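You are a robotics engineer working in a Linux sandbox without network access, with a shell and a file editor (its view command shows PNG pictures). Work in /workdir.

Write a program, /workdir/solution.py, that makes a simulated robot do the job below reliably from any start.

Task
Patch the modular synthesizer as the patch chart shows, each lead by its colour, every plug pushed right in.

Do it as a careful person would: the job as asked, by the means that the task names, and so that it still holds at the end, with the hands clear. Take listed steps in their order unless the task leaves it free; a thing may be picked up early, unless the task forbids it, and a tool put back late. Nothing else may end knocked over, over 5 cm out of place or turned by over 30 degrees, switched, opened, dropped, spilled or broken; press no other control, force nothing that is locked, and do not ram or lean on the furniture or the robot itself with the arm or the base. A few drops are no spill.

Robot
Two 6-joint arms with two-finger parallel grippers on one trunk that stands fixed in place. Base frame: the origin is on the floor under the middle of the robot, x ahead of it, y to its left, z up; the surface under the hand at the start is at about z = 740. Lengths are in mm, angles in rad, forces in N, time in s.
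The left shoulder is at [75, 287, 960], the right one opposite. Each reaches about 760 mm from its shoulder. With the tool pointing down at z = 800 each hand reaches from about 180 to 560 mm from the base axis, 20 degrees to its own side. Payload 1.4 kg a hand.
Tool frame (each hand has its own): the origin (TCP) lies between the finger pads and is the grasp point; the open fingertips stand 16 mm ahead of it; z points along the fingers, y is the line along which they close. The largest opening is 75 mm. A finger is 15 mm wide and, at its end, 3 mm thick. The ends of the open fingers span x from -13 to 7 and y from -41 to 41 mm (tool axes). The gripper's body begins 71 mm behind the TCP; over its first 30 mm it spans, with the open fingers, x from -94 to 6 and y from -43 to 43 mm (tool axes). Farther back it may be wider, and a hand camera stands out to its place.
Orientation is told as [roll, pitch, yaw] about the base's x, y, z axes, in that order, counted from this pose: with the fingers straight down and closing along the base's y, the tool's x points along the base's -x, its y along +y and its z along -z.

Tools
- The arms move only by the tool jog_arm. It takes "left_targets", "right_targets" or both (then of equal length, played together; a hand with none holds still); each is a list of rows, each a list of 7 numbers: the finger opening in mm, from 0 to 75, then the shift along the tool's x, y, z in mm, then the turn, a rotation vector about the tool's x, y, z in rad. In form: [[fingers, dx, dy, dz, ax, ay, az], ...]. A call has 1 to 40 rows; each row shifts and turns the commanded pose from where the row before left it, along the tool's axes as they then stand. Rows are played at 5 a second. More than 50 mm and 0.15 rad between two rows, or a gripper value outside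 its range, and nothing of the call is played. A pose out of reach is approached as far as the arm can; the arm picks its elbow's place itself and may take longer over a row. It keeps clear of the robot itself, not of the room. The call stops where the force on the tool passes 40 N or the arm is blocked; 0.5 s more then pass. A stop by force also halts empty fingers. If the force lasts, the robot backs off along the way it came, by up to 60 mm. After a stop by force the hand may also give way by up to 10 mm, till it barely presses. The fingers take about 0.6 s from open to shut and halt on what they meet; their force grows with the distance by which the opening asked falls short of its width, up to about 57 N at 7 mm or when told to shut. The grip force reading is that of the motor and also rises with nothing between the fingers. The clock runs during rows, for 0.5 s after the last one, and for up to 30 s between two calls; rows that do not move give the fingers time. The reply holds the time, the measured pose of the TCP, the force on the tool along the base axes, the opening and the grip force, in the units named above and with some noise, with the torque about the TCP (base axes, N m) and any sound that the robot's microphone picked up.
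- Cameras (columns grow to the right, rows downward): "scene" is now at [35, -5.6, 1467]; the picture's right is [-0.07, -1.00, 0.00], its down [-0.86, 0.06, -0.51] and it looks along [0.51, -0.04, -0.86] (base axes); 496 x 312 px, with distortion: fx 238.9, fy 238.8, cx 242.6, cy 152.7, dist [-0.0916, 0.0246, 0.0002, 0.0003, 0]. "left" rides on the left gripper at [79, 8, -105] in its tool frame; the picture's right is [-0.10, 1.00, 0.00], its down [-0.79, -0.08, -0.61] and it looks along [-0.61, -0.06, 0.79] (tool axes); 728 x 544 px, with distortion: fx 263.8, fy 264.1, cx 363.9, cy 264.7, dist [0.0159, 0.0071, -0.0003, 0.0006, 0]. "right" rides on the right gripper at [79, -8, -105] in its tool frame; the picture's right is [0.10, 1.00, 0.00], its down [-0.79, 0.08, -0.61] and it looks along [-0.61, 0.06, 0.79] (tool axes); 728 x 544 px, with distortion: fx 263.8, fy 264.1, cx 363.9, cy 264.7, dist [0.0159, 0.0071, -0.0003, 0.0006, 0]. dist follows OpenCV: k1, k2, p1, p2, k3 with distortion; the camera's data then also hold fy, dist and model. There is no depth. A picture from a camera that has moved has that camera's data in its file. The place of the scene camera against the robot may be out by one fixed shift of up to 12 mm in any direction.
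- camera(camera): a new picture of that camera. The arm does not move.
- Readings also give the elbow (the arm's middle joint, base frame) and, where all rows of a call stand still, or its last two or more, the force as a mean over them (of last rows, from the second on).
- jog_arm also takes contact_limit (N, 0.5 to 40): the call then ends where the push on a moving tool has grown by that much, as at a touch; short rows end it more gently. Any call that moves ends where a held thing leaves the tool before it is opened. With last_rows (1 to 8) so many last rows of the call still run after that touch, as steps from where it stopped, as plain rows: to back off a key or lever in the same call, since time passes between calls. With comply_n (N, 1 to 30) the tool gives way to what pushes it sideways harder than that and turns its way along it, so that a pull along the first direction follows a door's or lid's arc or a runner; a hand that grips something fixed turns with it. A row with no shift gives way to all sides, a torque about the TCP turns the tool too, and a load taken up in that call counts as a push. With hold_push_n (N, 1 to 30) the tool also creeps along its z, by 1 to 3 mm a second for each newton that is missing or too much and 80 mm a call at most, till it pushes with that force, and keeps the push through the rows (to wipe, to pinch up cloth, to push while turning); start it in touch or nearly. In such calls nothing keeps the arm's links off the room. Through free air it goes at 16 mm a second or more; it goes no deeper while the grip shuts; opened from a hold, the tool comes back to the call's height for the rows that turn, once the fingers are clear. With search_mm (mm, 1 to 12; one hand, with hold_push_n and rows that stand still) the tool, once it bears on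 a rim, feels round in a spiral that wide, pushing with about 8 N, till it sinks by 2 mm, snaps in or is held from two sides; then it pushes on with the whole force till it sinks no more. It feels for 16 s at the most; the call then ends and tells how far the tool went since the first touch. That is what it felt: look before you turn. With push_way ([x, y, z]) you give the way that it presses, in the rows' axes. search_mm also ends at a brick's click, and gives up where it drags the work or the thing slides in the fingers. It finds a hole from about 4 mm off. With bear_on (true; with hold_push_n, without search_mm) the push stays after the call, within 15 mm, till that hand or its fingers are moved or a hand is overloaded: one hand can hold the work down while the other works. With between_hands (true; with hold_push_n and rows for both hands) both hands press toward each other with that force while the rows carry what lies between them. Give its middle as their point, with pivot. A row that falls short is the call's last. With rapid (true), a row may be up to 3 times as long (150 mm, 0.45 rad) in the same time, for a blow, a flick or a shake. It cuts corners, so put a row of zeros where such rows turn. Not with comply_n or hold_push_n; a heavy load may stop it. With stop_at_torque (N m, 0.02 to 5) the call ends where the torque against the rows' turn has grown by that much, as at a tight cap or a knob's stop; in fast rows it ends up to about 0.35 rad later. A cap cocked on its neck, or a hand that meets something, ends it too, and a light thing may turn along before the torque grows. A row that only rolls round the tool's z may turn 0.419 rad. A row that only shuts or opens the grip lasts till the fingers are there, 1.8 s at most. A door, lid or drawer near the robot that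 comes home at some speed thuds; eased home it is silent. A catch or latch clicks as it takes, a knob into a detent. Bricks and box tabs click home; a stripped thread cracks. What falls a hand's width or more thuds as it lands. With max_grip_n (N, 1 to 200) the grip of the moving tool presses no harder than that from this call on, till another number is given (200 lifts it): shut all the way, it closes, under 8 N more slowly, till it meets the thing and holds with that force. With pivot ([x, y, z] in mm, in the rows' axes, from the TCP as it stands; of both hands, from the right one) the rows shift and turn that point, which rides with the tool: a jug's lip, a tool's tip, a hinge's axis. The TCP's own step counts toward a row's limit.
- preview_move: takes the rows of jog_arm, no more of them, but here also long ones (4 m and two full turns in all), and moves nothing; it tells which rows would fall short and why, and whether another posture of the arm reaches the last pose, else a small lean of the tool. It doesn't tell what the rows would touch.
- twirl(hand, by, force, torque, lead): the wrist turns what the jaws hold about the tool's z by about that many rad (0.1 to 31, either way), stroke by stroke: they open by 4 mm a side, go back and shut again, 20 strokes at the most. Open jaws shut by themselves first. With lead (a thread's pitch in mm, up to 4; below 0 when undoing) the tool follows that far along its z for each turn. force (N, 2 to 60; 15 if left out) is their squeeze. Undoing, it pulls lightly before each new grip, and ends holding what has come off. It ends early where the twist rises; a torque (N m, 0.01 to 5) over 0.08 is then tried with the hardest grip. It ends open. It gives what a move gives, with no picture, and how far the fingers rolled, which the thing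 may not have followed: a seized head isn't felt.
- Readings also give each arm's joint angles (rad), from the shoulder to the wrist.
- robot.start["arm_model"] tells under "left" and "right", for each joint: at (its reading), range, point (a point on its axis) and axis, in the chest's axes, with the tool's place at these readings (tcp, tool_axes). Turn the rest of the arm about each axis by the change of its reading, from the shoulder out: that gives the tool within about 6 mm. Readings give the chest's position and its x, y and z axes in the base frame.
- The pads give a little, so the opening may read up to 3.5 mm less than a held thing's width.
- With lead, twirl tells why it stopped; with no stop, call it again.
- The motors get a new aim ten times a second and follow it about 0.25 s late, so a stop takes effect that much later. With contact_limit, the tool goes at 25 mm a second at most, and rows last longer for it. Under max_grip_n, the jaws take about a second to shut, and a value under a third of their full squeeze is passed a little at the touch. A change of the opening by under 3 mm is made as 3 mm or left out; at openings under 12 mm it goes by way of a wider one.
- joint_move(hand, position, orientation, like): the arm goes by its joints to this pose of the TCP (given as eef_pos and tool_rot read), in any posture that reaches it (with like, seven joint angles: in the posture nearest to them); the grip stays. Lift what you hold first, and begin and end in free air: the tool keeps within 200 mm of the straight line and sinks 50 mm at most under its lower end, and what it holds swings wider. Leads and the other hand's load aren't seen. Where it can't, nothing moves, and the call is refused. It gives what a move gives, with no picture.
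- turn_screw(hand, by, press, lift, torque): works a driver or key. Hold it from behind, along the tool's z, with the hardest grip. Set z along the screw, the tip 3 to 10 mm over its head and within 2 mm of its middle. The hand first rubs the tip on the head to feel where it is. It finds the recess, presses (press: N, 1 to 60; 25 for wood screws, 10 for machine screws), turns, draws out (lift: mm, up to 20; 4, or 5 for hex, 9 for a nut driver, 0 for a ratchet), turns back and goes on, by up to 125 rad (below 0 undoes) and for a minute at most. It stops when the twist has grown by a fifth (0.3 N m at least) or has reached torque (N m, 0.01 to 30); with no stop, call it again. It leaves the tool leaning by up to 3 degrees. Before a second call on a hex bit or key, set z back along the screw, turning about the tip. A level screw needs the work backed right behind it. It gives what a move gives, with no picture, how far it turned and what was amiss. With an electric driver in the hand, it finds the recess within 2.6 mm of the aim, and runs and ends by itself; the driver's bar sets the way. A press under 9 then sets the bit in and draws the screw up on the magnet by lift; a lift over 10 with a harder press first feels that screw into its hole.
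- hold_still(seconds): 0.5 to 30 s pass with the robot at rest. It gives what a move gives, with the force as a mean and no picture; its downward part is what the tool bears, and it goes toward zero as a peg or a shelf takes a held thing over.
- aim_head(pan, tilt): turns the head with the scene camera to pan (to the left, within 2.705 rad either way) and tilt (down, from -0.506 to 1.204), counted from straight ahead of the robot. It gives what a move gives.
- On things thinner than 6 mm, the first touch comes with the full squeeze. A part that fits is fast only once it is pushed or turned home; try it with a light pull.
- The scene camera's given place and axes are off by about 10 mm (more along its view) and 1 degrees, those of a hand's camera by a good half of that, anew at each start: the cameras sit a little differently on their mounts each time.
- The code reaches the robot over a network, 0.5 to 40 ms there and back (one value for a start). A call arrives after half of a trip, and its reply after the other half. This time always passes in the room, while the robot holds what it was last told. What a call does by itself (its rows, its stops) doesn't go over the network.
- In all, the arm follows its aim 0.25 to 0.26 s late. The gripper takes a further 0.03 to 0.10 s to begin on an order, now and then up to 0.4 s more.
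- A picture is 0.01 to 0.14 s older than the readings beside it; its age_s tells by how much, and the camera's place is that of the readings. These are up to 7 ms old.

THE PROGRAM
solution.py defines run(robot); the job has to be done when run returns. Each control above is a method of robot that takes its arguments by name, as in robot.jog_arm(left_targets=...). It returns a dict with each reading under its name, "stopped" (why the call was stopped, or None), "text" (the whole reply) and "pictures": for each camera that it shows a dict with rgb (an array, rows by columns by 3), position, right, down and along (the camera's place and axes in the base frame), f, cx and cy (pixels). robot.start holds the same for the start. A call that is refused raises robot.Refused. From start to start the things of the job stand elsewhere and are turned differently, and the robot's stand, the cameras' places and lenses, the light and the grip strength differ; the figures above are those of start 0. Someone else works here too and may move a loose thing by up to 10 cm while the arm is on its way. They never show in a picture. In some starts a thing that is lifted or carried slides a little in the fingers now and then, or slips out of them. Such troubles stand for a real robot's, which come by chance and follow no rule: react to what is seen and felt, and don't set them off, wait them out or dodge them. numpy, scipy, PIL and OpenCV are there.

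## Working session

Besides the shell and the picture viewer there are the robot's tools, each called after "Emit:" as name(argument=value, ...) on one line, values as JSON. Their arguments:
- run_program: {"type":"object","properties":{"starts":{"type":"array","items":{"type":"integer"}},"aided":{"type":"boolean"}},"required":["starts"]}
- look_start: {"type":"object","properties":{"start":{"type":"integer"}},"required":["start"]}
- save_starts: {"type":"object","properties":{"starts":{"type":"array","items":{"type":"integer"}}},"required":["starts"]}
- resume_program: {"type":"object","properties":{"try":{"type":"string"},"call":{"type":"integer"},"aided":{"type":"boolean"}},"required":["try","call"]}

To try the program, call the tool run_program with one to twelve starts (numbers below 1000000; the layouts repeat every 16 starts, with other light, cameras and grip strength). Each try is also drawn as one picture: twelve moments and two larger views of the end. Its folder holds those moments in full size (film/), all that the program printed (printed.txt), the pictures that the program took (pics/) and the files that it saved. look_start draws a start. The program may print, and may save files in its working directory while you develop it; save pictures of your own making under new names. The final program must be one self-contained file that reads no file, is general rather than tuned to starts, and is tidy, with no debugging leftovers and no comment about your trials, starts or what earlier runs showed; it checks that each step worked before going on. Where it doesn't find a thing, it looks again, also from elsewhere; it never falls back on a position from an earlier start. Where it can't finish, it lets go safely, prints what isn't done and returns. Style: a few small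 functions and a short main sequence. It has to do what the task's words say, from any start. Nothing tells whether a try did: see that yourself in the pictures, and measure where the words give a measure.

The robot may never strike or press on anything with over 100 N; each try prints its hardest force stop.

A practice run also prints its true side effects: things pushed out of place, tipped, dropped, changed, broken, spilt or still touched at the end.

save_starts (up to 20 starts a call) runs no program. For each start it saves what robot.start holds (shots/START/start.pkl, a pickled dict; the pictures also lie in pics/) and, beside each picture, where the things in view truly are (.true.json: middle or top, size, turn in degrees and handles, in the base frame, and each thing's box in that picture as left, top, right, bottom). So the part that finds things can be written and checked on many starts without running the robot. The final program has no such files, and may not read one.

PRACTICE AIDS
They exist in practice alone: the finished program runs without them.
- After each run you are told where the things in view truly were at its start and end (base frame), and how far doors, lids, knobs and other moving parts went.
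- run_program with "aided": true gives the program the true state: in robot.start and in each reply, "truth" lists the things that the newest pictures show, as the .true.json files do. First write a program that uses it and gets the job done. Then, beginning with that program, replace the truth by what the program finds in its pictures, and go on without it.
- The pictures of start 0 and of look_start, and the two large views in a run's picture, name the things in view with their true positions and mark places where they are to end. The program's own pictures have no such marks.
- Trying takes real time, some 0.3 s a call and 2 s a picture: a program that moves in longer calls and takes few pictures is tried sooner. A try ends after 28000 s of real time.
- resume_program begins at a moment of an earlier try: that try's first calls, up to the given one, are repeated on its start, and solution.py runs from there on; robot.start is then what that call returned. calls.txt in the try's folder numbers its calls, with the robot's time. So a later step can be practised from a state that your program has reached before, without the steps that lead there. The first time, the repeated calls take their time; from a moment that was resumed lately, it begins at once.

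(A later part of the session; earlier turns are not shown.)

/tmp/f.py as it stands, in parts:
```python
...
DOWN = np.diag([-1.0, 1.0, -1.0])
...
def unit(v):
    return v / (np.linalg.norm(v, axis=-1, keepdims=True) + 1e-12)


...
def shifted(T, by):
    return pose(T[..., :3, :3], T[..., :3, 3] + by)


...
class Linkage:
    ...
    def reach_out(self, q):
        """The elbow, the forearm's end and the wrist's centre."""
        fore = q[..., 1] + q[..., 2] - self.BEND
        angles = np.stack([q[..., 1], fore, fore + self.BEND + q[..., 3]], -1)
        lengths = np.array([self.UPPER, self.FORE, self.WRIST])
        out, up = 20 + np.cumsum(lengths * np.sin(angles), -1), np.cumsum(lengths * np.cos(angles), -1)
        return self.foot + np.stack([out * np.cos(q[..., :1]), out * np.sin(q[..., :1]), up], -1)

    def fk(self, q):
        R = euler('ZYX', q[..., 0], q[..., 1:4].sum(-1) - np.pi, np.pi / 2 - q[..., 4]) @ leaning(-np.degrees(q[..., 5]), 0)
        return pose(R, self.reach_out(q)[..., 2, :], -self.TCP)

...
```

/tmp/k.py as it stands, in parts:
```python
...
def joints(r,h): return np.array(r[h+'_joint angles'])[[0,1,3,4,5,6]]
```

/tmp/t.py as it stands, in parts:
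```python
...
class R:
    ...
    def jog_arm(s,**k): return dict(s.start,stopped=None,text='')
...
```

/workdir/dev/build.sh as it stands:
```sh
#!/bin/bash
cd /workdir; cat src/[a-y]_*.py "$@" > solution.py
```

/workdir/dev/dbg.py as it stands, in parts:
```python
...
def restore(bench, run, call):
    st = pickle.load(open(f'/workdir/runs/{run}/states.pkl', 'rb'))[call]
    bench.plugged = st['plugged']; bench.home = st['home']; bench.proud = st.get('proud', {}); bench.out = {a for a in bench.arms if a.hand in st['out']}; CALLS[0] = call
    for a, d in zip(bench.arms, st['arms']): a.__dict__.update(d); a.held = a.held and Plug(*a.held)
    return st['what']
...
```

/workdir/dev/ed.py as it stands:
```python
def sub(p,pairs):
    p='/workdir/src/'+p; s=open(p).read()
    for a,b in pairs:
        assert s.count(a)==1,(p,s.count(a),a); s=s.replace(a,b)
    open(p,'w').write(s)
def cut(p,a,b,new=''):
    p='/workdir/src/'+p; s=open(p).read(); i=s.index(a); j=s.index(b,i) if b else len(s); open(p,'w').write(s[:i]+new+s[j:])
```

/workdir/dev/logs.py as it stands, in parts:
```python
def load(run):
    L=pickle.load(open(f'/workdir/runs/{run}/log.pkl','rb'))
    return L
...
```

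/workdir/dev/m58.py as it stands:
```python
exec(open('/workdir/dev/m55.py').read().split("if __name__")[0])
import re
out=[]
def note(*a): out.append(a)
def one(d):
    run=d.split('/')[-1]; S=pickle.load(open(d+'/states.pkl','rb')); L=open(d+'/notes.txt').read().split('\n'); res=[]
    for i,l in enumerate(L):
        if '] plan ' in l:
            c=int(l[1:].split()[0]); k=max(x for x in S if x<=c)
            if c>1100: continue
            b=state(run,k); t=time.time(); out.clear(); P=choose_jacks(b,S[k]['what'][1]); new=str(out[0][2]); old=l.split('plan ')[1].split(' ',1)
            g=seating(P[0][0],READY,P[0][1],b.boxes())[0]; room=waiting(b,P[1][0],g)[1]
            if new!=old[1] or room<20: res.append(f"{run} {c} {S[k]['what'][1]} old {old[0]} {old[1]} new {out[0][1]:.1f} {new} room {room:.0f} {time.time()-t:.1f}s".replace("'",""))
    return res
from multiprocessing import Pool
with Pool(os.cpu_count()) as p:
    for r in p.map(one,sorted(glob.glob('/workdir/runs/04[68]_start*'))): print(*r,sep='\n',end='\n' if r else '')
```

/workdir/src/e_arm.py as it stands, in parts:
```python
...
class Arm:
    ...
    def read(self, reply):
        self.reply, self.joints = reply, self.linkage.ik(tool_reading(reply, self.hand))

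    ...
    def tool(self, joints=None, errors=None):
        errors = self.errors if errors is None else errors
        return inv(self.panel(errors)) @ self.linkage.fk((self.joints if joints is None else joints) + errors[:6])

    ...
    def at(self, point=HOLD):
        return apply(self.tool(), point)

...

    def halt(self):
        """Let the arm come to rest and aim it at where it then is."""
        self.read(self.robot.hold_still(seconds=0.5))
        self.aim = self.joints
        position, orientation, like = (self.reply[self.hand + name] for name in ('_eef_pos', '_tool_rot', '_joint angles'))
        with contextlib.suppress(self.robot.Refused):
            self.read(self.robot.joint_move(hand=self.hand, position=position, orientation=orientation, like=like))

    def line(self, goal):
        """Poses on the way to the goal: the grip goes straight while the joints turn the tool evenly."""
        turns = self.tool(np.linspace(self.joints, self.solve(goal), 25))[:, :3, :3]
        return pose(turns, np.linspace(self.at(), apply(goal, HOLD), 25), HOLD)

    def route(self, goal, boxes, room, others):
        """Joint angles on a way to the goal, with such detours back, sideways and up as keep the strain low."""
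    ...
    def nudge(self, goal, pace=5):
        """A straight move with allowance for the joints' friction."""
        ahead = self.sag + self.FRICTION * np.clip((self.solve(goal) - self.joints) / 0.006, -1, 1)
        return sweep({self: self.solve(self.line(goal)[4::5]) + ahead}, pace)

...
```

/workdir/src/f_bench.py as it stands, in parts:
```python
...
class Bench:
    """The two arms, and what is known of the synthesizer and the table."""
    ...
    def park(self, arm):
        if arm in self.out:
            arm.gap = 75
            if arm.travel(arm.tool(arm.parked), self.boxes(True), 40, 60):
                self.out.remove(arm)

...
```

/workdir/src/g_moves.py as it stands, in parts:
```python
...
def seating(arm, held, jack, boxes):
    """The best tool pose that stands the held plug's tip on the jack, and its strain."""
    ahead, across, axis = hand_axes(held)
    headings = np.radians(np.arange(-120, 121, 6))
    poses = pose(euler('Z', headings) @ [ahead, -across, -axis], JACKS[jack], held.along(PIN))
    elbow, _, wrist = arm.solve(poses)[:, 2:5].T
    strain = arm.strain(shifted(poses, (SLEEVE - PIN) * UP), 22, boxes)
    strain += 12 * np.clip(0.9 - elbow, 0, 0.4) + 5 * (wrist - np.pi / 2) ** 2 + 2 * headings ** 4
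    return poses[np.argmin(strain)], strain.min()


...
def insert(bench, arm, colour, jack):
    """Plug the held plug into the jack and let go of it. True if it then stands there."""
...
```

Emit:
resume_program(try="051_start126", call=118, aided=true)

```text
start 126: the program ran to its end; ended at 346 s after 4 calls; force stops 0; side effects: sy red lead b is still touched; picture: runs/052_start126/film.png
truly, at the start (base frame, mm): red patch lead middle [565.0, 161.0, 743.0]; red plug middle [609.0, 74.0, 745.0], turned -165.0 degrees; red plug middle [568.0, 64.0, 745.0], turned -167.0 degrees; yellow patch lead middle [351.0, 203.0, 747.0]; yellow plug middle [255.0, 221.0, 745.0], turned 64.0 degrees; yellow plug middle [273.0, 259.0, 746.0], turned 64.0 degrees; blue patch lead middle [586.0, 431.0, 743.0]; blue plug middle [671.0, 385.0, 745.0], turned -131.0 degrees; blue plug middle [644.0, 353.0, 745.0], turned -131.0 degrees; green patch lead middle [326.0, 420.0, 743.0]; green plug middle [232.0, 441.0, 745.0], turned 62.0 degrees; green plug middle [249.0, 479.0, 745.0], turned 66.0 degrees; pink patch lead middle [342.0, 223.0, 743.0]; pink plug middle [407.0, 151.0, 745.0], turned -150.0 degrees; pink plug middle [371.0, 130.0, 745.0], turned -150.0 degrees; modular synthesizer middle [487.0, 326.0, 770.0], turned -40.0 degrees
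truly, at the end (base frame, mm): red patch lead middle [419.0, 397.0, 872.0]; red plug middle [446.0, 309.0, 801.0], turned -166.0 degrees; red plug middle [309.0, 422.0, 892.0], turned 113.0 degrees; yellow patch lead middle [351.0, 203.0, 747.0]; yellow plug middle [255.0, 221.0, 745.0], turned 64.0 degrees; yellow plug middle [273.0, 259.0, 746.0], turned 64.0 degrees; blue patch lead middle [586.0, 431.0, 743.0]; blue plug middle [671.0, 385.0, 745.0], turned -131.0 degrees; blue plug middle [644.0, 353.0, 745.0], turned -131.0 degrees; green patch lead middle [326.0, 420.0, 743.0]; green plug middle [232.0, 441.0, 745.0], turned 62.0 degrees; green plug middle [249.0, 479.0, 745.0], turned 66.0 degrees; pink patch lead middle [342.0, 223.0, 743.0]; pink plug middle [407.0, 151.0, 745.0], turned -150.0 degrees; pink plug middle [371.0, 130.0, 745.0], turned -150.0 degrees; modular synthesizer middle [487.0, 326.0, 770.0], turned -40.0 degrees
[[106 130  54  36 177  23]
 [115 107  87  27 184  29]
 [115 105  79  37 184  29]
 [106  87  90  52 188  34]
 [105  63 109  66 196  47]
 [ 96  24 144  78 198  53]]
None [] [101. 140.  47.  28. 161.  11.] [101. 141.  43.  30. 161.  11.] [1.012, 1.593, 0.0, 0.059, 0.487, 1.607, 0.113]
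None [] [101. 138.  52.  25. 161.  11.] [101. 141.  44.  29. 161.  11.] [1.012, 1.606, 0.0, 0.038, 0.494, 1.607, 0.113]
None ['right hand out of reach, approached as far as the arm can: row 1 (row 1: joint 3 at its end (1 is at the shoulder); short by 5.0 mm and 0.0 rad)'] [101. 136.  57.  22. 161.  11.] [101. 141.  44.  29. 161.  11.] [1.012, 1.606, 0.0, 0.038, 0.494, 1.607, 0.113]
None [] [101. 134.  62.  19. 161.  11.] [101. 140.  46.  28. 161.  11.] [1.012, 1.611, 0.0, 0.031, 0.497, 1.607, 0.113]
real s 3 cpu 2
```

```bash
cd /workdir; python3 - <<'EOF'
exec(open('/workdir/dev/ed.py').read())
sub('e_arm.py',[('''        """Let the arm come to rest and aim it at where it then is."""''','''        """Let the arm come to rest and aim it at where it then is, with its elbow the usual way round."""'''),
('''        position, orientation, like = (self.reply[self.hand + name] for name in ('_eef_pos', '_tool_rot', '_joint angles'))
''','''        position, orientation = self.reply[self.hand + '_eef_pos'], self.reply[self.hand + '_tool_rot']
        like = np.insert(self.joints, 2, 0).tolist()
''')])
sub('g_moves.py',[("strain += 12 * np.clip(0.9 - elbow, 0, 0.4) + 5","strain += np.interp(elbow, (0.5, 0.62, 0.72, 0.9), (16, 12, 2, 0)) + 5")])
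EOF
cat > dev/x7.py <<'EOF'

def run(robot):
    bench = Bench(robot)
    restore(bench, '051_start126', 118)
    arm = bench.arms[1]
    print(arm.at()); arm.halt(); print(arm.at(), arm.reply['right_joint angles'], arm.reply['stopped'])
    bench.park(arm); print(arm.joints * 100, arm.reply['right_joint angles'], arm in bench.out)
EOF
dev/build.sh dev/x7.py dev/dbg.py; OMP_NUM_THREADS=1 python3 dev/m58.py | grep -v "old [01]\.[0-9] .* new [01]\.[0-9] .*room [4-9]"
```

```text
046_start62 224 yellow old 12.6 [(left, 8), (right, 7)] new 21.7 [(right, 7), (left, 1)] room 41 0.8s
046_start62 347 blue old 12.9 [(left, 11), (right, 12)] new 18.9 [(right, 9), (left, 4)] room 56 0.5s
048_start19 605 blue old 13.9 [(right, 4), (left, 3)] new 16.8 [(left, 4), (right, 9)] room 51 0.5s
048_start78 116 red old 15.0 [(left, 5), (right, 9)] new 23.9 [(right, 6), (left, 0)] room 51 0.6s
048_start78 257 yellow old 13.6 [(left, 8), (right, 9)] new 21.2 [(right, 7), (left, 1)] room 43 0.6s
048_start78 420 blue old 14.0 [(left, 11), (right, 10)] new 18.6 [(right, 9), (left, 4)] room 60 0.3s
048_start78 553 pink old 14.1 [(left, 7), (right, 10)] new 17.3 [(left, 7), (right, 12)] room 65 0.3s
048_start94 86 red old 15.8 [(left, 5), (right, 9)] new 30.7 [(left, 5), (right, 7)] room 54 0.9s
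048_start94 218 yellow old 14.3 [(left, 8), (right, 9)] new 21.7 [(right, 7), (left, 1)] room 41 0.8s
048_start94 654 blue old 13.9 [(left, 11), (right, 10)] new 19.1 [(right, 10), (left, 4)] room 54 0.5s
048_start94 775 pink old 13.9 [(left, 7), (right, 10)] new 17.0 [(left, 7), (right, 12)] room 63 0.5s
048_start94 1044 yellow old 18.6 [(left, 1), (right, 6)] new 21.4 [(right, 6), (left, 1)] room 55 0.7s
048_start94 1084 yellow old 18.5 [(left, 1), (right, 6)] new 21.3 [(right, 6), (left, 1)] room 55 0.6s
```

Emit:
resume_program(try="051_start126", call=118, aided=true)

```text
start 126: the program ran to its end; ended at 350 s after 7 calls; force stops 0; side effects: sy red lead b is still touched; picture: runs/053_start126/film.png
truly, at the start (base frame, mm): red patch lead middle [565.0, 161.0, 743.0]; red plug middle [609.0, 74.0, 745.0], turned -165.0 degrees; red plug middle [568.0, 64.0, 745.0], turned -167.0 degrees; yellow patch lead middle [351.0, 203.0, 747.0]; yellow plug middle [255.0, 221.0, 745.0], turned 64.0 degrees; yellow plug middle [273.0, 259.0, 746.0], turned 64.0 degrees; blue patch lead middle [586.0, 431.0, 743.0]; blue plug middle [671.0, 385.0, 745.0], turned -131.0 degrees; blue plug middle [644.0, 353.0, 745.0], turned -131.0 degrees; green patch lead middle [326.0, 420.0, 743.0]; green plug middle [232.0, 441.0, 745.0], turned 62.0 degrees; green plug middle [249.0, 479.0, 745.0], turned 66.0 degrees; pink patch lead middle [342.0, 223.0, 743.0]; pink plug middle [407.0, 151.0, 745.0], turned -150.0 degrees; pink plug middle [371.0, 130.0, 745.0], turned -150.0 degrees; modular synthesizer middle [487.0, 326.0, 770.0], turned -40.0 degrees
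truly, at the end (base frame, mm): red patch lead middle [419.0, 397.0, 872.0]; red plug middle [446.0, 309.0, 801.0], turned -166.0 degrees; red plug middle [309.0, 422.0, 892.0], turned 113.0 degrees; yellow patch lead middle [351.0, 203.0, 747.0]; yellow plug middle [255.0, 221.0, 745.0], turned 64.0 degrees; yellow plug middle [273.0, 259.0, 746.0], turned 64.0 degrees; blue patch lead middle [586.0, 431.0, 743.0]; blue plug middle [671.0, 385.0, 745.0], turned -131.0 degrees; blue plug middle [644.0, 353.0, 745.0], turned -131.0 degrees; green patch lead middle [326.0, 420.0, 743.0]; green plug middle [232.0, 441.0, 745.0], turned 62.0 degrees; green plug middle [249.0, 479.0, 745.0], turned 66.0 degrees; pink patch lead middle [342.0, 223.0, 743.0]; pink plug middle [371.0, 130.0, 745.0], turned -150.0 degrees; modular synthesizer middle [487.0, 326.0, 770.0], turned -40.0 degrees; full reel middle [191.0, 572.0, 746.0], turned -45.0 degrees
[-39.3  20.6  24.2]
[-36.4  21.   35.1] [1.012, 1.581, 0.0, 0.054, 0.483, 1.607, 0.113] None
[105.6 135.3  41.6  41.5 175.6  21.6] [1.056, 1.517, 0.0, 0.082, 0.586, 1.756, 0.216] True
real s 4 cpu 1
```

```bash
cd /workdir; python3 dev/s.py 051 35 51 54 75 73 48 56 60 | cut -c1-300
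```

```text
051_start35 
 31 red: f- R(95,0,0) c70 g <51H> SLID h- h52/53 h51/40 h38/47 o11 L c93 g <71I> sw h- h38/51 h45/7 h59/34 o13 R c84 g <96I> t4 ! p14 st <113II> t4 ! p15 st 
 130 yellow: L c88 g <148H> h- h82/88 o4 R+ c88 g <162I> t5 ! p13 st <181II> t3 ! p14 st 
 196 blue: f- f- R(95,0,0) c69 g <217H> SLID h- h91/85 o3 L+ c87 g <233I> sw h- h57/32 h22/79 o10 R c75 g <255I> t6 t4 ! p14 st <285II> t5 ! p15 st g p1 st 
 316 pink: f- R c83 g <335H> h- h91/85 o1 L c86 g <349I> t2 ! p15 st <364II> t4 ! p14 st 
 382 green: L(90,0,0) c80 g <400H> h- h85/85 o1 R c86 g <413I> sw h- h86/68 o4 L c89 g <436I> t4 ! p14 st <454II> t5 ! p15 st 
 472 inspect st st st st st st st st st st st 
 488 end 1443s 10
051_start51 
 29 red: f- R(95,0,0) c69 g <50H> h- SLID h87/85 o1 L c90 g <64I> sw h- h58/41 h30/82 o8 R c81 g <86I> t3 ! p14 st <101II> t4 ! p13 st g p0 st 
 133 yellow: f- L c86 g <154H> h- h68/51 h44/66 o12 R+ c71 g <171I> t5 ! p13 st <188II> t4 ! p14 st 
 206 blue: f- f- a- f- a- f- f- f- f- G19.9 
 247 blue: f- R(100,0,0) c68 G0.0 
 265 blue: f- R(105,0,0) c71 g <284H> h- h86/86 o5 L+ c87 g <298I> sw h- h67/58 h59/56 o7 R c82 g <323I> t3 ! p14 st <340II> t4 ! p13 st g p0 st 
 374 pink: f- R c76 g <393H> h- h83/89 o1 L c87 g <407I> t2 ! p14 st <423II> t3 ! p14 st 
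 440 green: L c93 g <457H> h- h75/68 o4 R c74 g <471I> t5 ! p14 st <489II> t3 ! p15 st 
 505 inspect st st st st st8:1.3/0.7 st st st11:-0.7/0.5 st st st 
 521 end 1538s 10
051_start54 
 29 red: f- R(90,0,0) c72 g !thud <48H> SLID h- h94/91 o9 L+ c90 g <64I> sw h- h85/85 o7 R+ c87 g <86I> t4 p8 ! p14 st <104II> t3 ! p14 st 
 120 yellow: L c89 g <138H> h- h81/79 o1 R c83 g <155I> t4 ! p15 st <172II> t3 ! p14 st 
 188 blue: s38 SLID slid[,16.1,-3.7,-23.6] s35 SLID slid[,13.3,-17.9,-49.1] s34 SLID slid[,,8.8,-53.4,-115.6] L(135,6,192) c62 g <280H> h- h69/71 o11>9 h- STOP:arm@296 h61/78 h75/81 o3 R+ c82 g <310I> sw h- h74/90 o63>10 h- h79/82 o4 L+ c86 g <339I> t5 ! p14 st <358II> t4 ! p13 st SLID slid[,10.9,-3
 408 pink: R c78 g <427H> h- h76/85 o3 L+ c83 g <441I> sw h- h87/81 o4 R c93 g <462I> t3 ! p15 st <477II> t6 t4 ! p14 st 
 504 green: L(110,0,0) c55 g <523H> h- h67/74 o4 R c86 g <538I> sw h- h69/58 h56/89 o4 L c84 g <562I> t5 ! p15 st <581II> t5 ! p14 st 
 599 inspect st st st st st8:0.6/0.5 st st7:6.2/0.4 st st st st 
 614 end 1891s 10
051_start75 
 29 red: a- R(75,0,-12) c74 g <53H> h- h87/78 o2 L c92 g <68I> sw h- h51/36 h54/79 o12 R+ c82 g <90I> t3 ! p14 st0:0.4/0.5 <107II> t6 t3 ! p15 st 
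 135 yellow: L c91 g <154H> h- h77/81 o9 R+ c78 g <169I> t4 ! p14 st <185II> t3 ! p14 st1:0.5/0.4 
 200 blue: R(105,12,-12) c64 g <218H> h- h65/70 o4 L c81 g <232I> sw h- h79/60 h62/74 o5 R c88 g <257I> t4 ! p15 st <274II> t5 ! p15 st 
 291 pink: R c58 g <309H> h- h83/79 o3 L+ c89 g <326I> t4 ! p14 st <343II> t4 ! p13 st 
 360 green: L(90,0,0) c79 g <378H> h- h77/84 o2 R c80 g <391I> sw h- h84/59 h59/91 o3 L c89 g <417I> t4 ! p14 st <435II> t4 ! p15 st 
 452 inspect st st st st st8:1.2/0.5 st st st st st st 
 468 end 1402s 10
051_start73 
 29 red: a- R c92 g <53H> h- h80/79 o2 L+ c90 g <68I> t4 ! p13 st <86II> t3 ! p14 st 
 101 yellow: L c92 g <121H> h- h77/78 o2 R c84 g <135I> t5 ! p14 st <154II> t4 ! p14 st 
 169 blue: s89 SLID slid[-48.4,-27.6,-6.9] s15 SLID slid[-109.3,-59.4,,-9.5] R(135,6,-12) c57 g <234H> h- h65/80 o4 L c85 g <247I> sw h- h73/43 h32/89 o6 R c86 g <273I> t5 ! p14 st <291II> t6 t6 t4 ! p15 st SLID slid[-86.3,-46.7,-7.1] SLID slid[-64.1,-35.,,-5.9] SLID slid[-36.1,-19.7,-3.4] 
 378 pink: f- R c85 g <399H> h- h83/84 o1 L c80 g <413I> t4 ! p14 st <431II> t3 ! p14 st 
 448 green: L c92 g <466H> h- h79/79 o2 R c83 g <484I> t3 ! p14 st <500II> t4 ! p14 st 
 518 inspect st st st st st st st st st st10:0.1/0.3 st 
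 535 end 1569s 10
051_start48 
 29 red: R c89 g <46H> h- h86/84 o1 L c89 g <61I> t4 ! p13 st <77II> t3 ! p14 st 
 91 yellow: L c90 g <109H> h- h58/65 h60/68 o5 R c65 g <128I> t4 ! p14 st <146II> t2 ! p13 st 
 159 blue: s56 SLID slid[-26.9,-15.3,-3.6] R(135,12,-12) c55 g <202H> h- h65/69 o5 L c84 g <216I> sw h- h58/63 h63/65 o7 R c84 g <240I> t4 ! p13 st <258II> t4 ! p14 st 
 276 pink: R(90,0,0) c66 g <294H> h- h84/87 o1 L c85 g <307I> sw h- h76/75 o2 R c85 g <329I> t5 ! p14 st <346II> t3 ! p14 st 
 362 green: L c76 g <380H> h- h61/70 h64/77 o4 R c68 g <398I> sw h- h80/73 o3 L c88 g <420I> t6 t4 ! p15 st <448II> t6 ! p13 st 
 467 inspect st st5:0.4/0.5 st1:0.5/0.5 st st8:1.1/0.4 st st st11:0.6/0.5 st st st 
 483 end 1404s 10
051_start56 
 29 red: R c90 g <46H> h- h83/78 o2 L c89 g <64I> t4 ! p14 st <80II> t4 ! p14 st 
 95 yellow: L c87 g <113H> h- h76/80 o7 R+ c81 g <127I> t3 ! p13 st <142II> t4 ! p14 st 
 160 blue: s8 SLID slid[-75.5,-40.2,-4.8] R(135,6,-12) c53 g <198H> h- h- h- h0/50 o10 L c0 h- h- h- h0/46 o1923>257d-32 h- h81/88 o2 L+ c86 g <235I> sw h- h84/85 o6 R+ c86 g <260I> t4 ! p14 st <278II> t3 ! p14 st STOP:force@302 SLID slid[-55.3,-31.5,-7.7] 
 314 pink: R c86 g <331H> h- h78/71 o4 L+ c85 g <346I> t4 ! p13 st <364II> t3 ! p15 st 
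 381 green: L c90 g <400H> h- h69/82 o5 R+ c85 g <415I> t3 ! p14 st <432II> t4 ! p15 st 
 449 inspect st st5:-1.3/0.5 st1:1.2/0.7 st st st st st st st st 
 465 end 1394s 10
051_start60 
 29 red: R c89 g <46H> h- h86/86 o2 L+ c93 g <61I> t4 ! p12 st <77II> t4 ! p14 st 
 94 yellow: L c85 g <114H> h- h77/78 o3 R+ c71 g <130I> t4 ! p13 st <147II> t3 ! p14 st 
 164 blue: s20 SLID slid[-33.8,-19.3,-4.8] R(130,12,-36) c62 g <208H> h- h82/87 o1 L c88 g <221I> sw h- h72/84 o3 R c86 g <243I> t5 ! p14 st <261II> t5 ! p14 st 
 280 pink: R(90,-30,0) c43 
 288 pink: R(90,-30,0) c32 
 296 pink: R(90,-15,0) c53 g <314H> h- h56/85 h77/86 o3 L+ c88 g <329I> sw h- h72/80 o4 R c91 g <349I> t3 ! p14 st <366II> t3 ! p13 st 
 382 green: L c91 g <399H> h- h85/86 o1 R c81 g <416I> t3 ! p14 st <432II> t5 ! p14 st 
 449 inspect st st st st st8:1.3/0.8 st st st st st st 
 465 end 1359s 10
```

```bash
cd /workdir; python3 - <<'EOF'
exec(open('/workdir/dev/ed.py').read())
cut('e_arm.py','    def halt(self):','    def line(self','''    def halt(self):
        """Let the arm come to rest and aim it at where it then is. An elbow that is nearly straight may have gone
        over to its other side, so it is bent a little more."""
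        self.read(self.robot.hold_still(seconds=0.5))
        self.aim = self.joints
        aim = self.joints + max(0.65 - self.joints[2], 0) * np.array([0, -0.5, 1, -0.5, 0, 0])
        T = self.linkage.fk(aim)
        angles = Rotation.from_matrix(T[:3, :3] @ DOWN).as_euler('xyz')
        with contextlib.suppress(self.robot.Refused):
            self.read(self.robot.joint_move(hand=self.hand, position=T[:3, 3].tolist(), orientation=angles.tolist(),
                                            like=np.insert(aim, 2, 0).tolist()))
            self.aim = aim

''')
EOF
dev/build.sh dev/x7.py dev/dbg.py
```

```text
(no output)
```

Emit:
resume_program(try="051_start126", call=118, aided=true)

```text
start 126: the program ran to its end; ended at 354 s after 7 calls; force stops 0; side effects: sy red lead b is still touched; picture: runs/054_start126/film.png
truly, at the start (base frame, mm): red patch lead middle [565.0, 161.0, 743.0]; red plug middle [609.0, 74.0, 745.0], turned -165.0 degrees; red plug middle [568.0, 64.0, 745.0], turned -167.0 degrees; yellow patch lead middle [351.0, 203.0, 747.0]; yellow plug middle [255.0, 221.0, 745.0], turned 64.0 degrees; yellow plug middle [273.0, 259.0, 746.0], turned 64.0 degrees; blue patch lead middle [586.0, 431.0, 743.0]; blue plug middle [671.0, 385.0, 745.0], turned -131.0 degrees; blue plug middle [644.0, 353.0, 745.0], turned -131.0 degrees; green patch lead middle [326.0, 420.0, 743.0]; green plug middle [232.0, 441.0, 745.0], turned 62.0 degrees; green plug middle [249.0, 479.0, 745.0], turned 66.0 degrees; pink patch lead middle [342.0, 223.0, 743.0]; pink plug middle [407.0, 151.0, 745.0], turned -150.0 degrees; pink plug middle [371.0, 130.0, 745.0], turned -150.0 degrees; modular synthesizer middle [487.0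, 326.0, 770.0], turned -40.0 degrees
truly, at the end (base frame, mm): red patch lead middle [419.0, 397.0, 872.0]; red plug middle [446.0, 309.0, 801.0], turned -166.0 degrees; red plug middle [309.0, 422.0, 892.0], turned 113.0 degrees; yellow patch lead middle [351.0, 203.0, 747.0]; yellow plug middle [255.0, 221.0, 745.0], turned 64.0 degrees; yellow plug middle [273.0, 259.0, 746.0], turned 64.0 degrees; blue patch lead middle [586.0, 431.0, 743.0]; blue plug middle [671.0, 385.0, 745.0], turned -131.0 degrees; blue plug middle [644.0, 353.0, 745.0], turned -131.0 degrees; green patch lead middle [326.0, 420.0, 743.0]; green plug middle [232.0, 441.0, 745.0], turned 62.0 degrees; green plug middle [249.0, 479.0, 745.0], turned 66.0 degrees; pink patch lead middle [342.0, 223.0, 743.0]; pink plug middle [407.0, 151.0, 745.0], turned -150.0 degrees; pink plug middle [371.0, 130.0, 745.0], turned -150.0 degrees; modular synthesizer middle [487.0, 326.0, 770.0], turned -40.0 degrees
[-39.3  20.6  24.2]
[-41.   20.2  33.9] [1.012, 1.588, 0.0, 0.03, 0.524, 1.607, 0.113] None
[ 70.5  62.2  45.7 132.  190.   35.4] [0.705, 0.833, 0.0, 0.028, 1.541, 1.901, 0.354] True
real s 7 cpu 1
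```

```bash
cd /workdir; cat > dev/x7.py <<'EOF'

def run(robot):
    bench = Bench(robot)
    restore(bench, '051_start126', 118)
    arm = bench.arms[1]
    print(pickle.load(open('/workdir/shots/0/start.pkl', 'rb'))['arm_model']['right']['range'])
    for e in (0.65, 0.8, 1.0, 1.3):
        aim = arm.joints + max(e - arm.joints[2], 0) * np.array([0, -0.5, 1, -0.5, 0, 0])
        T = arm.linkage.fk(aim)
        try:
            r = robot.joint_move(hand='right', position=T[:3, 3].tolist(), orientation=Rotation.from_matrix(T[:3, :3] @ DOWN).as_euler('xyz').tolist(), like=np.insert(aim, 2, 0).tolist())
            arm.read(r); print(e, aim * 100, r['right_joint angles'], T[:3, 3], r['right_eef_pos'], r['text'][:160])
        except robot.Refused as why: print(e, why)
EOF
dev/build.sh dev/x7.py dev/dbg.py
```

```text
(no output)
```

Emit:
resume_program(try="051_start126", call=118, aided=true)

```text
start 126: the program ran to its end; ended at 346 s after 4 calls; force stops 0; side effects: sy red lead b is still touched; picture: runs/055_start126/film.png
truly, at the start (base frame, mm): red patch lead middle [565.0, 161.0, 743.0]; red plug middle [609.0, 74.0, 745.0], turned -165.0 degrees; red plug middle [568.0, 64.0, 745.0], turned -167.0 degrees; yellow patch lead middle [351.0, 203.0, 747.0]; yellow plug middle [255.0, 221.0, 745.0], turned 64.0 degrees; yellow plug middle [273.0, 259.0, 746.0], turned 64.0 degrees; blue patch lead middle [586.0, 431.0, 743.0]; blue plug middle [671.0, 385.0, 745.0], turned -131.0 degrees; blue plug middle [644.0, 353.0, 745.0], turned -131.0 degrees; green patch lead middle [326.0, 420.0, 743.0]; green plug middle [232.0, 441.0, 745.0], turned 62.0 degrees; green plug middle [249.0, 479.0, 745.0], turned 66.0 degrees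; pink patch lead middle [342.0, 223.0, 743.0]; pink plug middle [407.0, 151.0, 745.0], turned -150.0 degrees; pink plug middle [371.0, 130.0, 745.0], turned -150.0 degrees; modular synthesizer middle [487.0, 326.0, 770.0], turned -40.0 degrees
truly, at the end (base frame, mm): red patch lead middle [419.0, 397.0, 872.0]; red plug middle [446.0, 309.0, 801.0], turned -166.0 degrees; red plug middle [309.0, 422.0, 892.0], turned 113.0 degrees; yellow patch lead middle [351.0, 203.0, 747.0]; yellow plug middle [255.0, 221.0, 745.0], turned 64.0 degrees; yellow plug middle [273.0, 259.0, 746.0], turned 64.0 degrees; blue patch lead middle [586.0, 431.0, 743.0]; blue plug middle [671.0, 385.0, 745.0], turned -131.0 degrees; blue plug middle [644.0, 353.0, 745.0], turned -131.0 degrees; green patch lead middle [326.0, 420.0, 743.0]; green plug middle [232.0, 441.0, 745.0], turned 62.0 degrees; green plug middle [249.0, 479.0, 745.0], turned 66.0 degrees; pink patch lead middle [342.0, 223.0, 743.0]; pink plug middle [371.0, 130.0, 745.0], turned -150.0 degrees; modular synthesizer middle [487.0, 326.0, 770.0], turned -40.0 degrees; full reel middle [191.0, 572.0, 746.0], turned -45.0 degrees
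[[-2.58309, 3.01942], [-1.53589, 2.05949], [0.0, 0.0], [0.03491, 3.05433], [-1.53589, 1.53589], [0.03491, 3.10669], [-2.05949, 2.05949]]
0.65 [101.2 130.2  65.   18.9 160.7  11.2] [1.011, 1.588, 0.0, 0.03, 0.525, 1.606, 0.113] [433.7 295.6 828.1] [438.0, 301.2, 836.8] time_s: 343.1
left_eef_pos: [306.5, 423.4, 902.6]
left_tool_rot: [0.035, -0.52, 0.372]
left_wrist_force: [0.5, 0.0, 0.6]
left_ft_torque: [0.02, -0.01, -0.07]
le
0.8 [101.1 120.8  80.   13.5 160.5  11.3] [1.011, 1.587, 0.0, 0.028, 0.599, 1.606, 0.112] [428.8 286.5 837.4] [431.0, 290.5, 825.8] time_s: 343.9
left_eef_pos: [306.4, 423.5, 902.6]
left_tool_rot: [0.035, -0.52, 0.372]
left_wrist_force: [0.5, -0.4, -0.8]
left_ft_torque: [0.01, 0.0, -0.02]
le
1.0 [101.2 110.5 100.   10.9 160.8  11.3] [1.011, 1.585, 0.0, 0.028, 0.641, 1.606, 0.112] [413.  261.8 826. ] [427.4, 284.5, 820.4] time_s: 344.8
left_eef_pos: [306.4, 423.5, 902.6]
left_tool_rot: [0.035, -0.52, 0.372]
left_wrist_force: [-0.3, -1.0, -0.6]
left_ft_torque: [0.0, 0.02, -0.02]
l
1.3 [101.1  95.4 130.   -0.1 160.5  11.2] [1.011, 1.581, 0.0, 0.028, 0.675, 1.606, 0.112] [391.3 226.9 819.2] [424.0, 279.4, 817.8] time_s: 345.7
left_eef_pos: [306.4, 423.5, 902.6]
left_tool_rot: [0.035, -0.52, 0.372]
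left_wrist_force: [0.3, -1.1, -0.2]
left_ft_torque: [-0.04, 0.0, -0.02]
l
real s 2 cpu 1
```

```bash
cd /workdir; cat > dev/x7.py <<'EOF'

def run(robot):
    bench = Bench(robot)
    restore(bench, '051_start126', 118)
    arm = bench.arms[1]
    base = arm.joints
    for d, like in (([0, -0.3, 0.6, -0.3, 0, 0], True), ([0, -0.3, 0.6, -0.3, 0, 0], False), ([0, -0.6, 0.9, -0.3, 0, 0], True), ([0, -0.9, 1.2, -0.1, 0, 0], True), ([-0.3, -1.3, 1.4, 0.3, 0, 0], True)):
        aim = base + d
        T = arm.linkage.fk(aim)
        try:
            r = robot.joint_move(hand='right', position=T[:3, 3].tolist(), orientation=Rotation.from_matrix(T[:3, :3] @ DOWN).as_euler('xyz').tolist(), **({'like': np.insert(aim, 2, 0).tolist()} if like else {}))
            arm.read(r); print(aim * 100, r['right_joint angles'], T[:3, 3], r['right_eef_pos'], r['time_s'], r['stopped'], [l for l in r['text'].split('\n') if not l.startswith(('left_', 'right_', 'time', 'chest', 'head'))])
        except robot.Refused as why: print(d, why)
EOF
dev/build.sh dev/x7.py dev/dbg.py
```

```text
(no output)
```

Emit:
resume_program(try="051_start126", call=118, aided=true)

```text
start 126: the program ran to its end; ended at 347 s after 5 calls; force stops 0; side effects: sy red lead b is still touched; picture: runs/056_start126/film.png
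truly, at the start (base frame, mm): red patch lead middle [565.0, 161.0, 743.0]; red plug middle [609.0, 74.0, 745.0], turned -165.0 degrees; red plug middle [568.0, 64.0, 745.0], turned -167.0 degrees; yellow patch lead middle [351.0, 203.0, 747.0]; yellow plug middle [255.0, 221.0, 745.0], turned 64.0 degrees; yellow plug middle [273.0, 259.0, 746.0], turned 64.0 degrees; blue patch lead middle [586.0, 431.0, 743.0]; blue plug middle [671.0, 385.0, 745.0], turned -131.0 degrees; blue plug middle [644.0, 353.0, 745.0], turned -131.0 degrees; green patch lead middle [326.0, 420.0, 743.0]; green plug middle [232.0, 441.0, 745.0], turned 62.0 degrees; green plug middle [249.0, 479.0, 745.0], turned 66.0 degrees; pink patch lead middle [342.0, 223.0, 743.0]; pink plug middle [407.0, 151.0, 745.0], turned -150.0 degrees; pink plug middle [371.0, 130.0, 745.0], turned -150.0 degrees; modular synthesizer middle [487.0, 326.0, 770.0], turned -40.0 degrees
truly, at the end (base frame, mm): red patch lead middle [419.0, 397.0, 872.0]; red plug middle [446.0, 309.0, 801.0], turned -166.0 degrees; red plug middle [308.0, 422.0, 892.0], turned 113.0 degrees; yellow patch lead middle [351.0, 203.0, 747.0]; yellow plug middle [255.0, 221.0, 745.0], turned 64.0 degrees; yellow plug middle [273.0, 259.0, 746.0], turned 64.0 degrees; blue patch lead middle [586.0, 431.0, 743.0]; blue plug middle [671.0, 385.0, 745.0], turned -131.0 degrees; blue plug middle [644.0, 353.0, 745.0], turned -131.0 degrees; green patch lead middle [326.0, 420.0, 743.0]; green plug middle [232.0, 441.0, 745.0], turned 62.0 degrees; green plug middle [249.0, 479.0, 745.0], turned 66.0 degrees; pink patch lead middle [342.0, 223.0, 743.0]; pink plug middle [407.0, 151.0, 745.0], turned -150.0 degrees; pink plug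 middle [371.0, 130.0, 745.0], turned -150.0 degrees; modular synthesizer middle [487.0, 326.0, 770.0], turned -40.0 degrees
[101.2 111.8 101.9   0.5 160.7  11.2] [1.012, 1.585, 0.0, 0.028, 0.56, 1.606, 0.113] [418.9 272.  828.4] [434.4, 296.9, 833.2] 343.4 None ['stops so far: 1']
[101.2 111.8 101.9   0.5 160.7  11.2] [1.012, 1.585, 0.0, 0.028, 0.56, 1.606, 0.113] [418.9 272.  828.4] [434.4, 296.9, 833.2] 344.1 None ['stops so far: 1']
[101.2  81.8 131.9   0.5 160.7  11.2] [1.012, 1.585, 0.0, 0.028, 0.56, 1.606, 0.113] [395.2 234.  893.4] [434.4, 296.9, 833.2] 345.0 None ['stops so far: 1']
[101.2  51.8 161.9  20.5 160.7  11.2] [1.011, 1.456, 0.0, 0.024, 0.925, 1.604, 0.11] [342.9 150.4 910. ] [405.6, 250.4, 865.3] 345.9 None ['stops so far: 1']
[ 71.2  11.8 181.9  60.5 160.7  11.2] [0.78, 1.199, 0.0, 0.028, 1.511, 1.609, 0.108] [364.5 -38.7 967.6] [437.7, 72.5, 956.7] 346.9 None ['stops so far: 1']
real s 3 cpu 0
```

```bash
cd /workdir; cat > dev/x7.py <<'EOF'

def run(robot):
    bench = Bench(robot)
    restore(bench, '051_start126', 118)
    arm = bench.arms[1]
    arm.nudge(shifted(arm.tool(), (-10, 0, 0)))
    def out(mm, n=1):
        way = unit(arm.linkage.reach_out(arm.joints)[1] - arm.linkage.foot) @ arm.linkage.fk(arm.joints)[:3, :3]
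        r = robot.jog_arm(right_targets=[[22, *(way * mm / n), 0, 0, 0]] * n); arm.read(r)
        print(mm, r['right_joint angles'], r['right_eef_pos'], [l[60:130] for l in r['text'].split('\n') if 'reach' in l or 'stopped' in l])
    for mm in (3, 3, 3, 3, -5, -5, -10, 20, -20, 30, -30, 40, -40):
        out(mm)
EOF
dev/build.sh dev/x7.py dev/dbg.py
```

```text
(no output)
```

Emit:
resume_program(try="051_start126", call=118, aided=true)

```text
start 126: the program ran to its end; ended at 359 s after 14 calls; force stops 0; side effects: sy red lead b is still touched; picture: runs/057_start126/film.png
truly, at the start (base frame, mm): red patch lead middle [565.0, 161.0, 743.0]; red plug middle [609.0, 74.0, 745.0], turned -165.0 degrees; red plug middle [568.0, 64.0, 745.0], turned -167.0 degrees; yellow patch lead middle [351.0, 203.0, 747.0]; yellow plug middle [255.0, 221.0, 745.0], turned 64.0 degrees; yellow plug middle [273.0, 259.0, 746.0], turned 64.0 degrees; blue patch lead middle [586.0, 431.0, 743.0]; blue plug middle [671.0, 385.0, 745.0], turned -131.0 degrees; blue plug middle [644.0, 353.0, 745.0], turned -131.0 degrees; green patch lead middle [326.0, 420.0, 743.0]; green plug middle [232.0, 441.0, 745.0], turned 62.0 degrees; green plug middle [249.0, 479.0, 745.0], turned 66.0 degrees; pink patch lead middle [342.0, 223.0, 743.0]; pink plug middle [407.0, 151.0, 745.0], turned -150.0 degrees; pink plug middle [371.0, 130.0, 745.0], turned -150.0 degrees; modular synthesizer middle [487.0, 326.0, 770.0], turned -40.0 degrees
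truly, at the end (base frame, mm): red patch lead middle [419.0, 397.0, 872.0]; red plug middle [446.0, 309.0, 801.0], turned -166.0 degrees; red plug middle [309.0, 422.0, 892.0], turned 113.0 degrees; yellow patch lead middle [351.0, 203.0, 747.0]; yellow plug middle [255.0, 221.0, 745.0], turned 64.0 degrees; yellow plug middle [273.0, 259.0, 746.0], turned 64.0 degrees; blue patch lead middle [586.0, 431.0, 743.0]; blue plug middle [671.0, 385.0, 745.0], turned -131.0 degrees; blue plug middle [644.0, 353.0, 745.0], turned -131.0 degrees; green patch lead middle [326.0, 420.0, 743.0]; green plug middle [232.0, 441.0, 745.0], turned 62.0 degrees; green plug middle [249.0, 479.0, 745.0], turned 66.0 degrees; pink patch lead middle [342.0, 223.0, 743.0]; pink plug middle [371.0, 130.0, 745.0], turned -150.0 degrees; modular synthesizer middle [487.0, 326.0, 770.0], turned -40.0 degrees; full reel middle [191.0, 572.0, 746.0], turned -45.0 degrees
3 [1.012, 1.58, 0.0, 0.079, 0.48, 1.607, 0.113] [437.9, 303.9, 829.5] []
3 [1.012, 1.539, 0.0, 0.164, 0.436, 1.607, 0.113] [438.7, 304.8, 828.4] []
3 [1.012, 1.541, 0.0, 0.164, 0.436, 1.607, 0.113] [438.6, 304.7, 828.0] ['ow 1 (row 1: the arm is stretched; short by 4.0 mm and 0.0 rad)']
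3 [1.012, 1.541, 0.0, 0.164, 0.436, 1.607, 0.113] [438.6, 304.7, 828.1] []
-5 [1.012, 1.573, 0.0, 0.028, 0.497, 1.606, 0.113] [440.3, 307.0, 852.6] []
-5 [1.012, 1.573, 0.0, 0.03, 0.497, 1.607, 0.113] [440.0, 306.9, 852.0] ['ow 1 (row 1: joint 3 at its end (1 is at the shoulder); short by 7.0 m']
-10 [1.012, 1.576, 0.0, 0.031, 0.499, 1.607, 0.113] [439.8, 306.2, 848.9] ['ow 1 (row 1: joint 3 at its end (1 is at the shoulder); short by 10.0 ']
20 [1.012, 1.562, 0.0, 0.126, 0.459, 1.607, 0.113] [437.9, 303.7, 826.2] ['ow 1 (row 1: the arm is stretched; short by 18.0 mm and 0.0 rad)']
-20 [1.012, 1.573, 0.0, 0.028, 0.553, 1.606, 0.113] [435.2, 299.6, 844.2] []
30 [1.014, 1.55, 0.0, 0.15, 0.447, 1.607, 0.113] [437.6, 304.1, 826.1] ['ow 1 (row 1: the arm is stretched; short by 10.0 mm and 0.0 rad)']
-30 [1.014, 1.567, 0.0, 0.028, 0.567, 1.607, 0.113] [433.9, 298.5, 845.0] []
40 [1.012, 1.545, 0.0, 0.124, 0.457, 1.606, 0.113] [439.6, 305.7, 839.3] ['ow 1 (row 1: the arm is stretched; short by 11.0 mm and 0.0 rad)']
-40 [1.012, 1.562, 0.0, 0.03, 0.538, 1.606, 0.113] [437.6, 302.6, 852.7] []
real s 12 cpu 1
```

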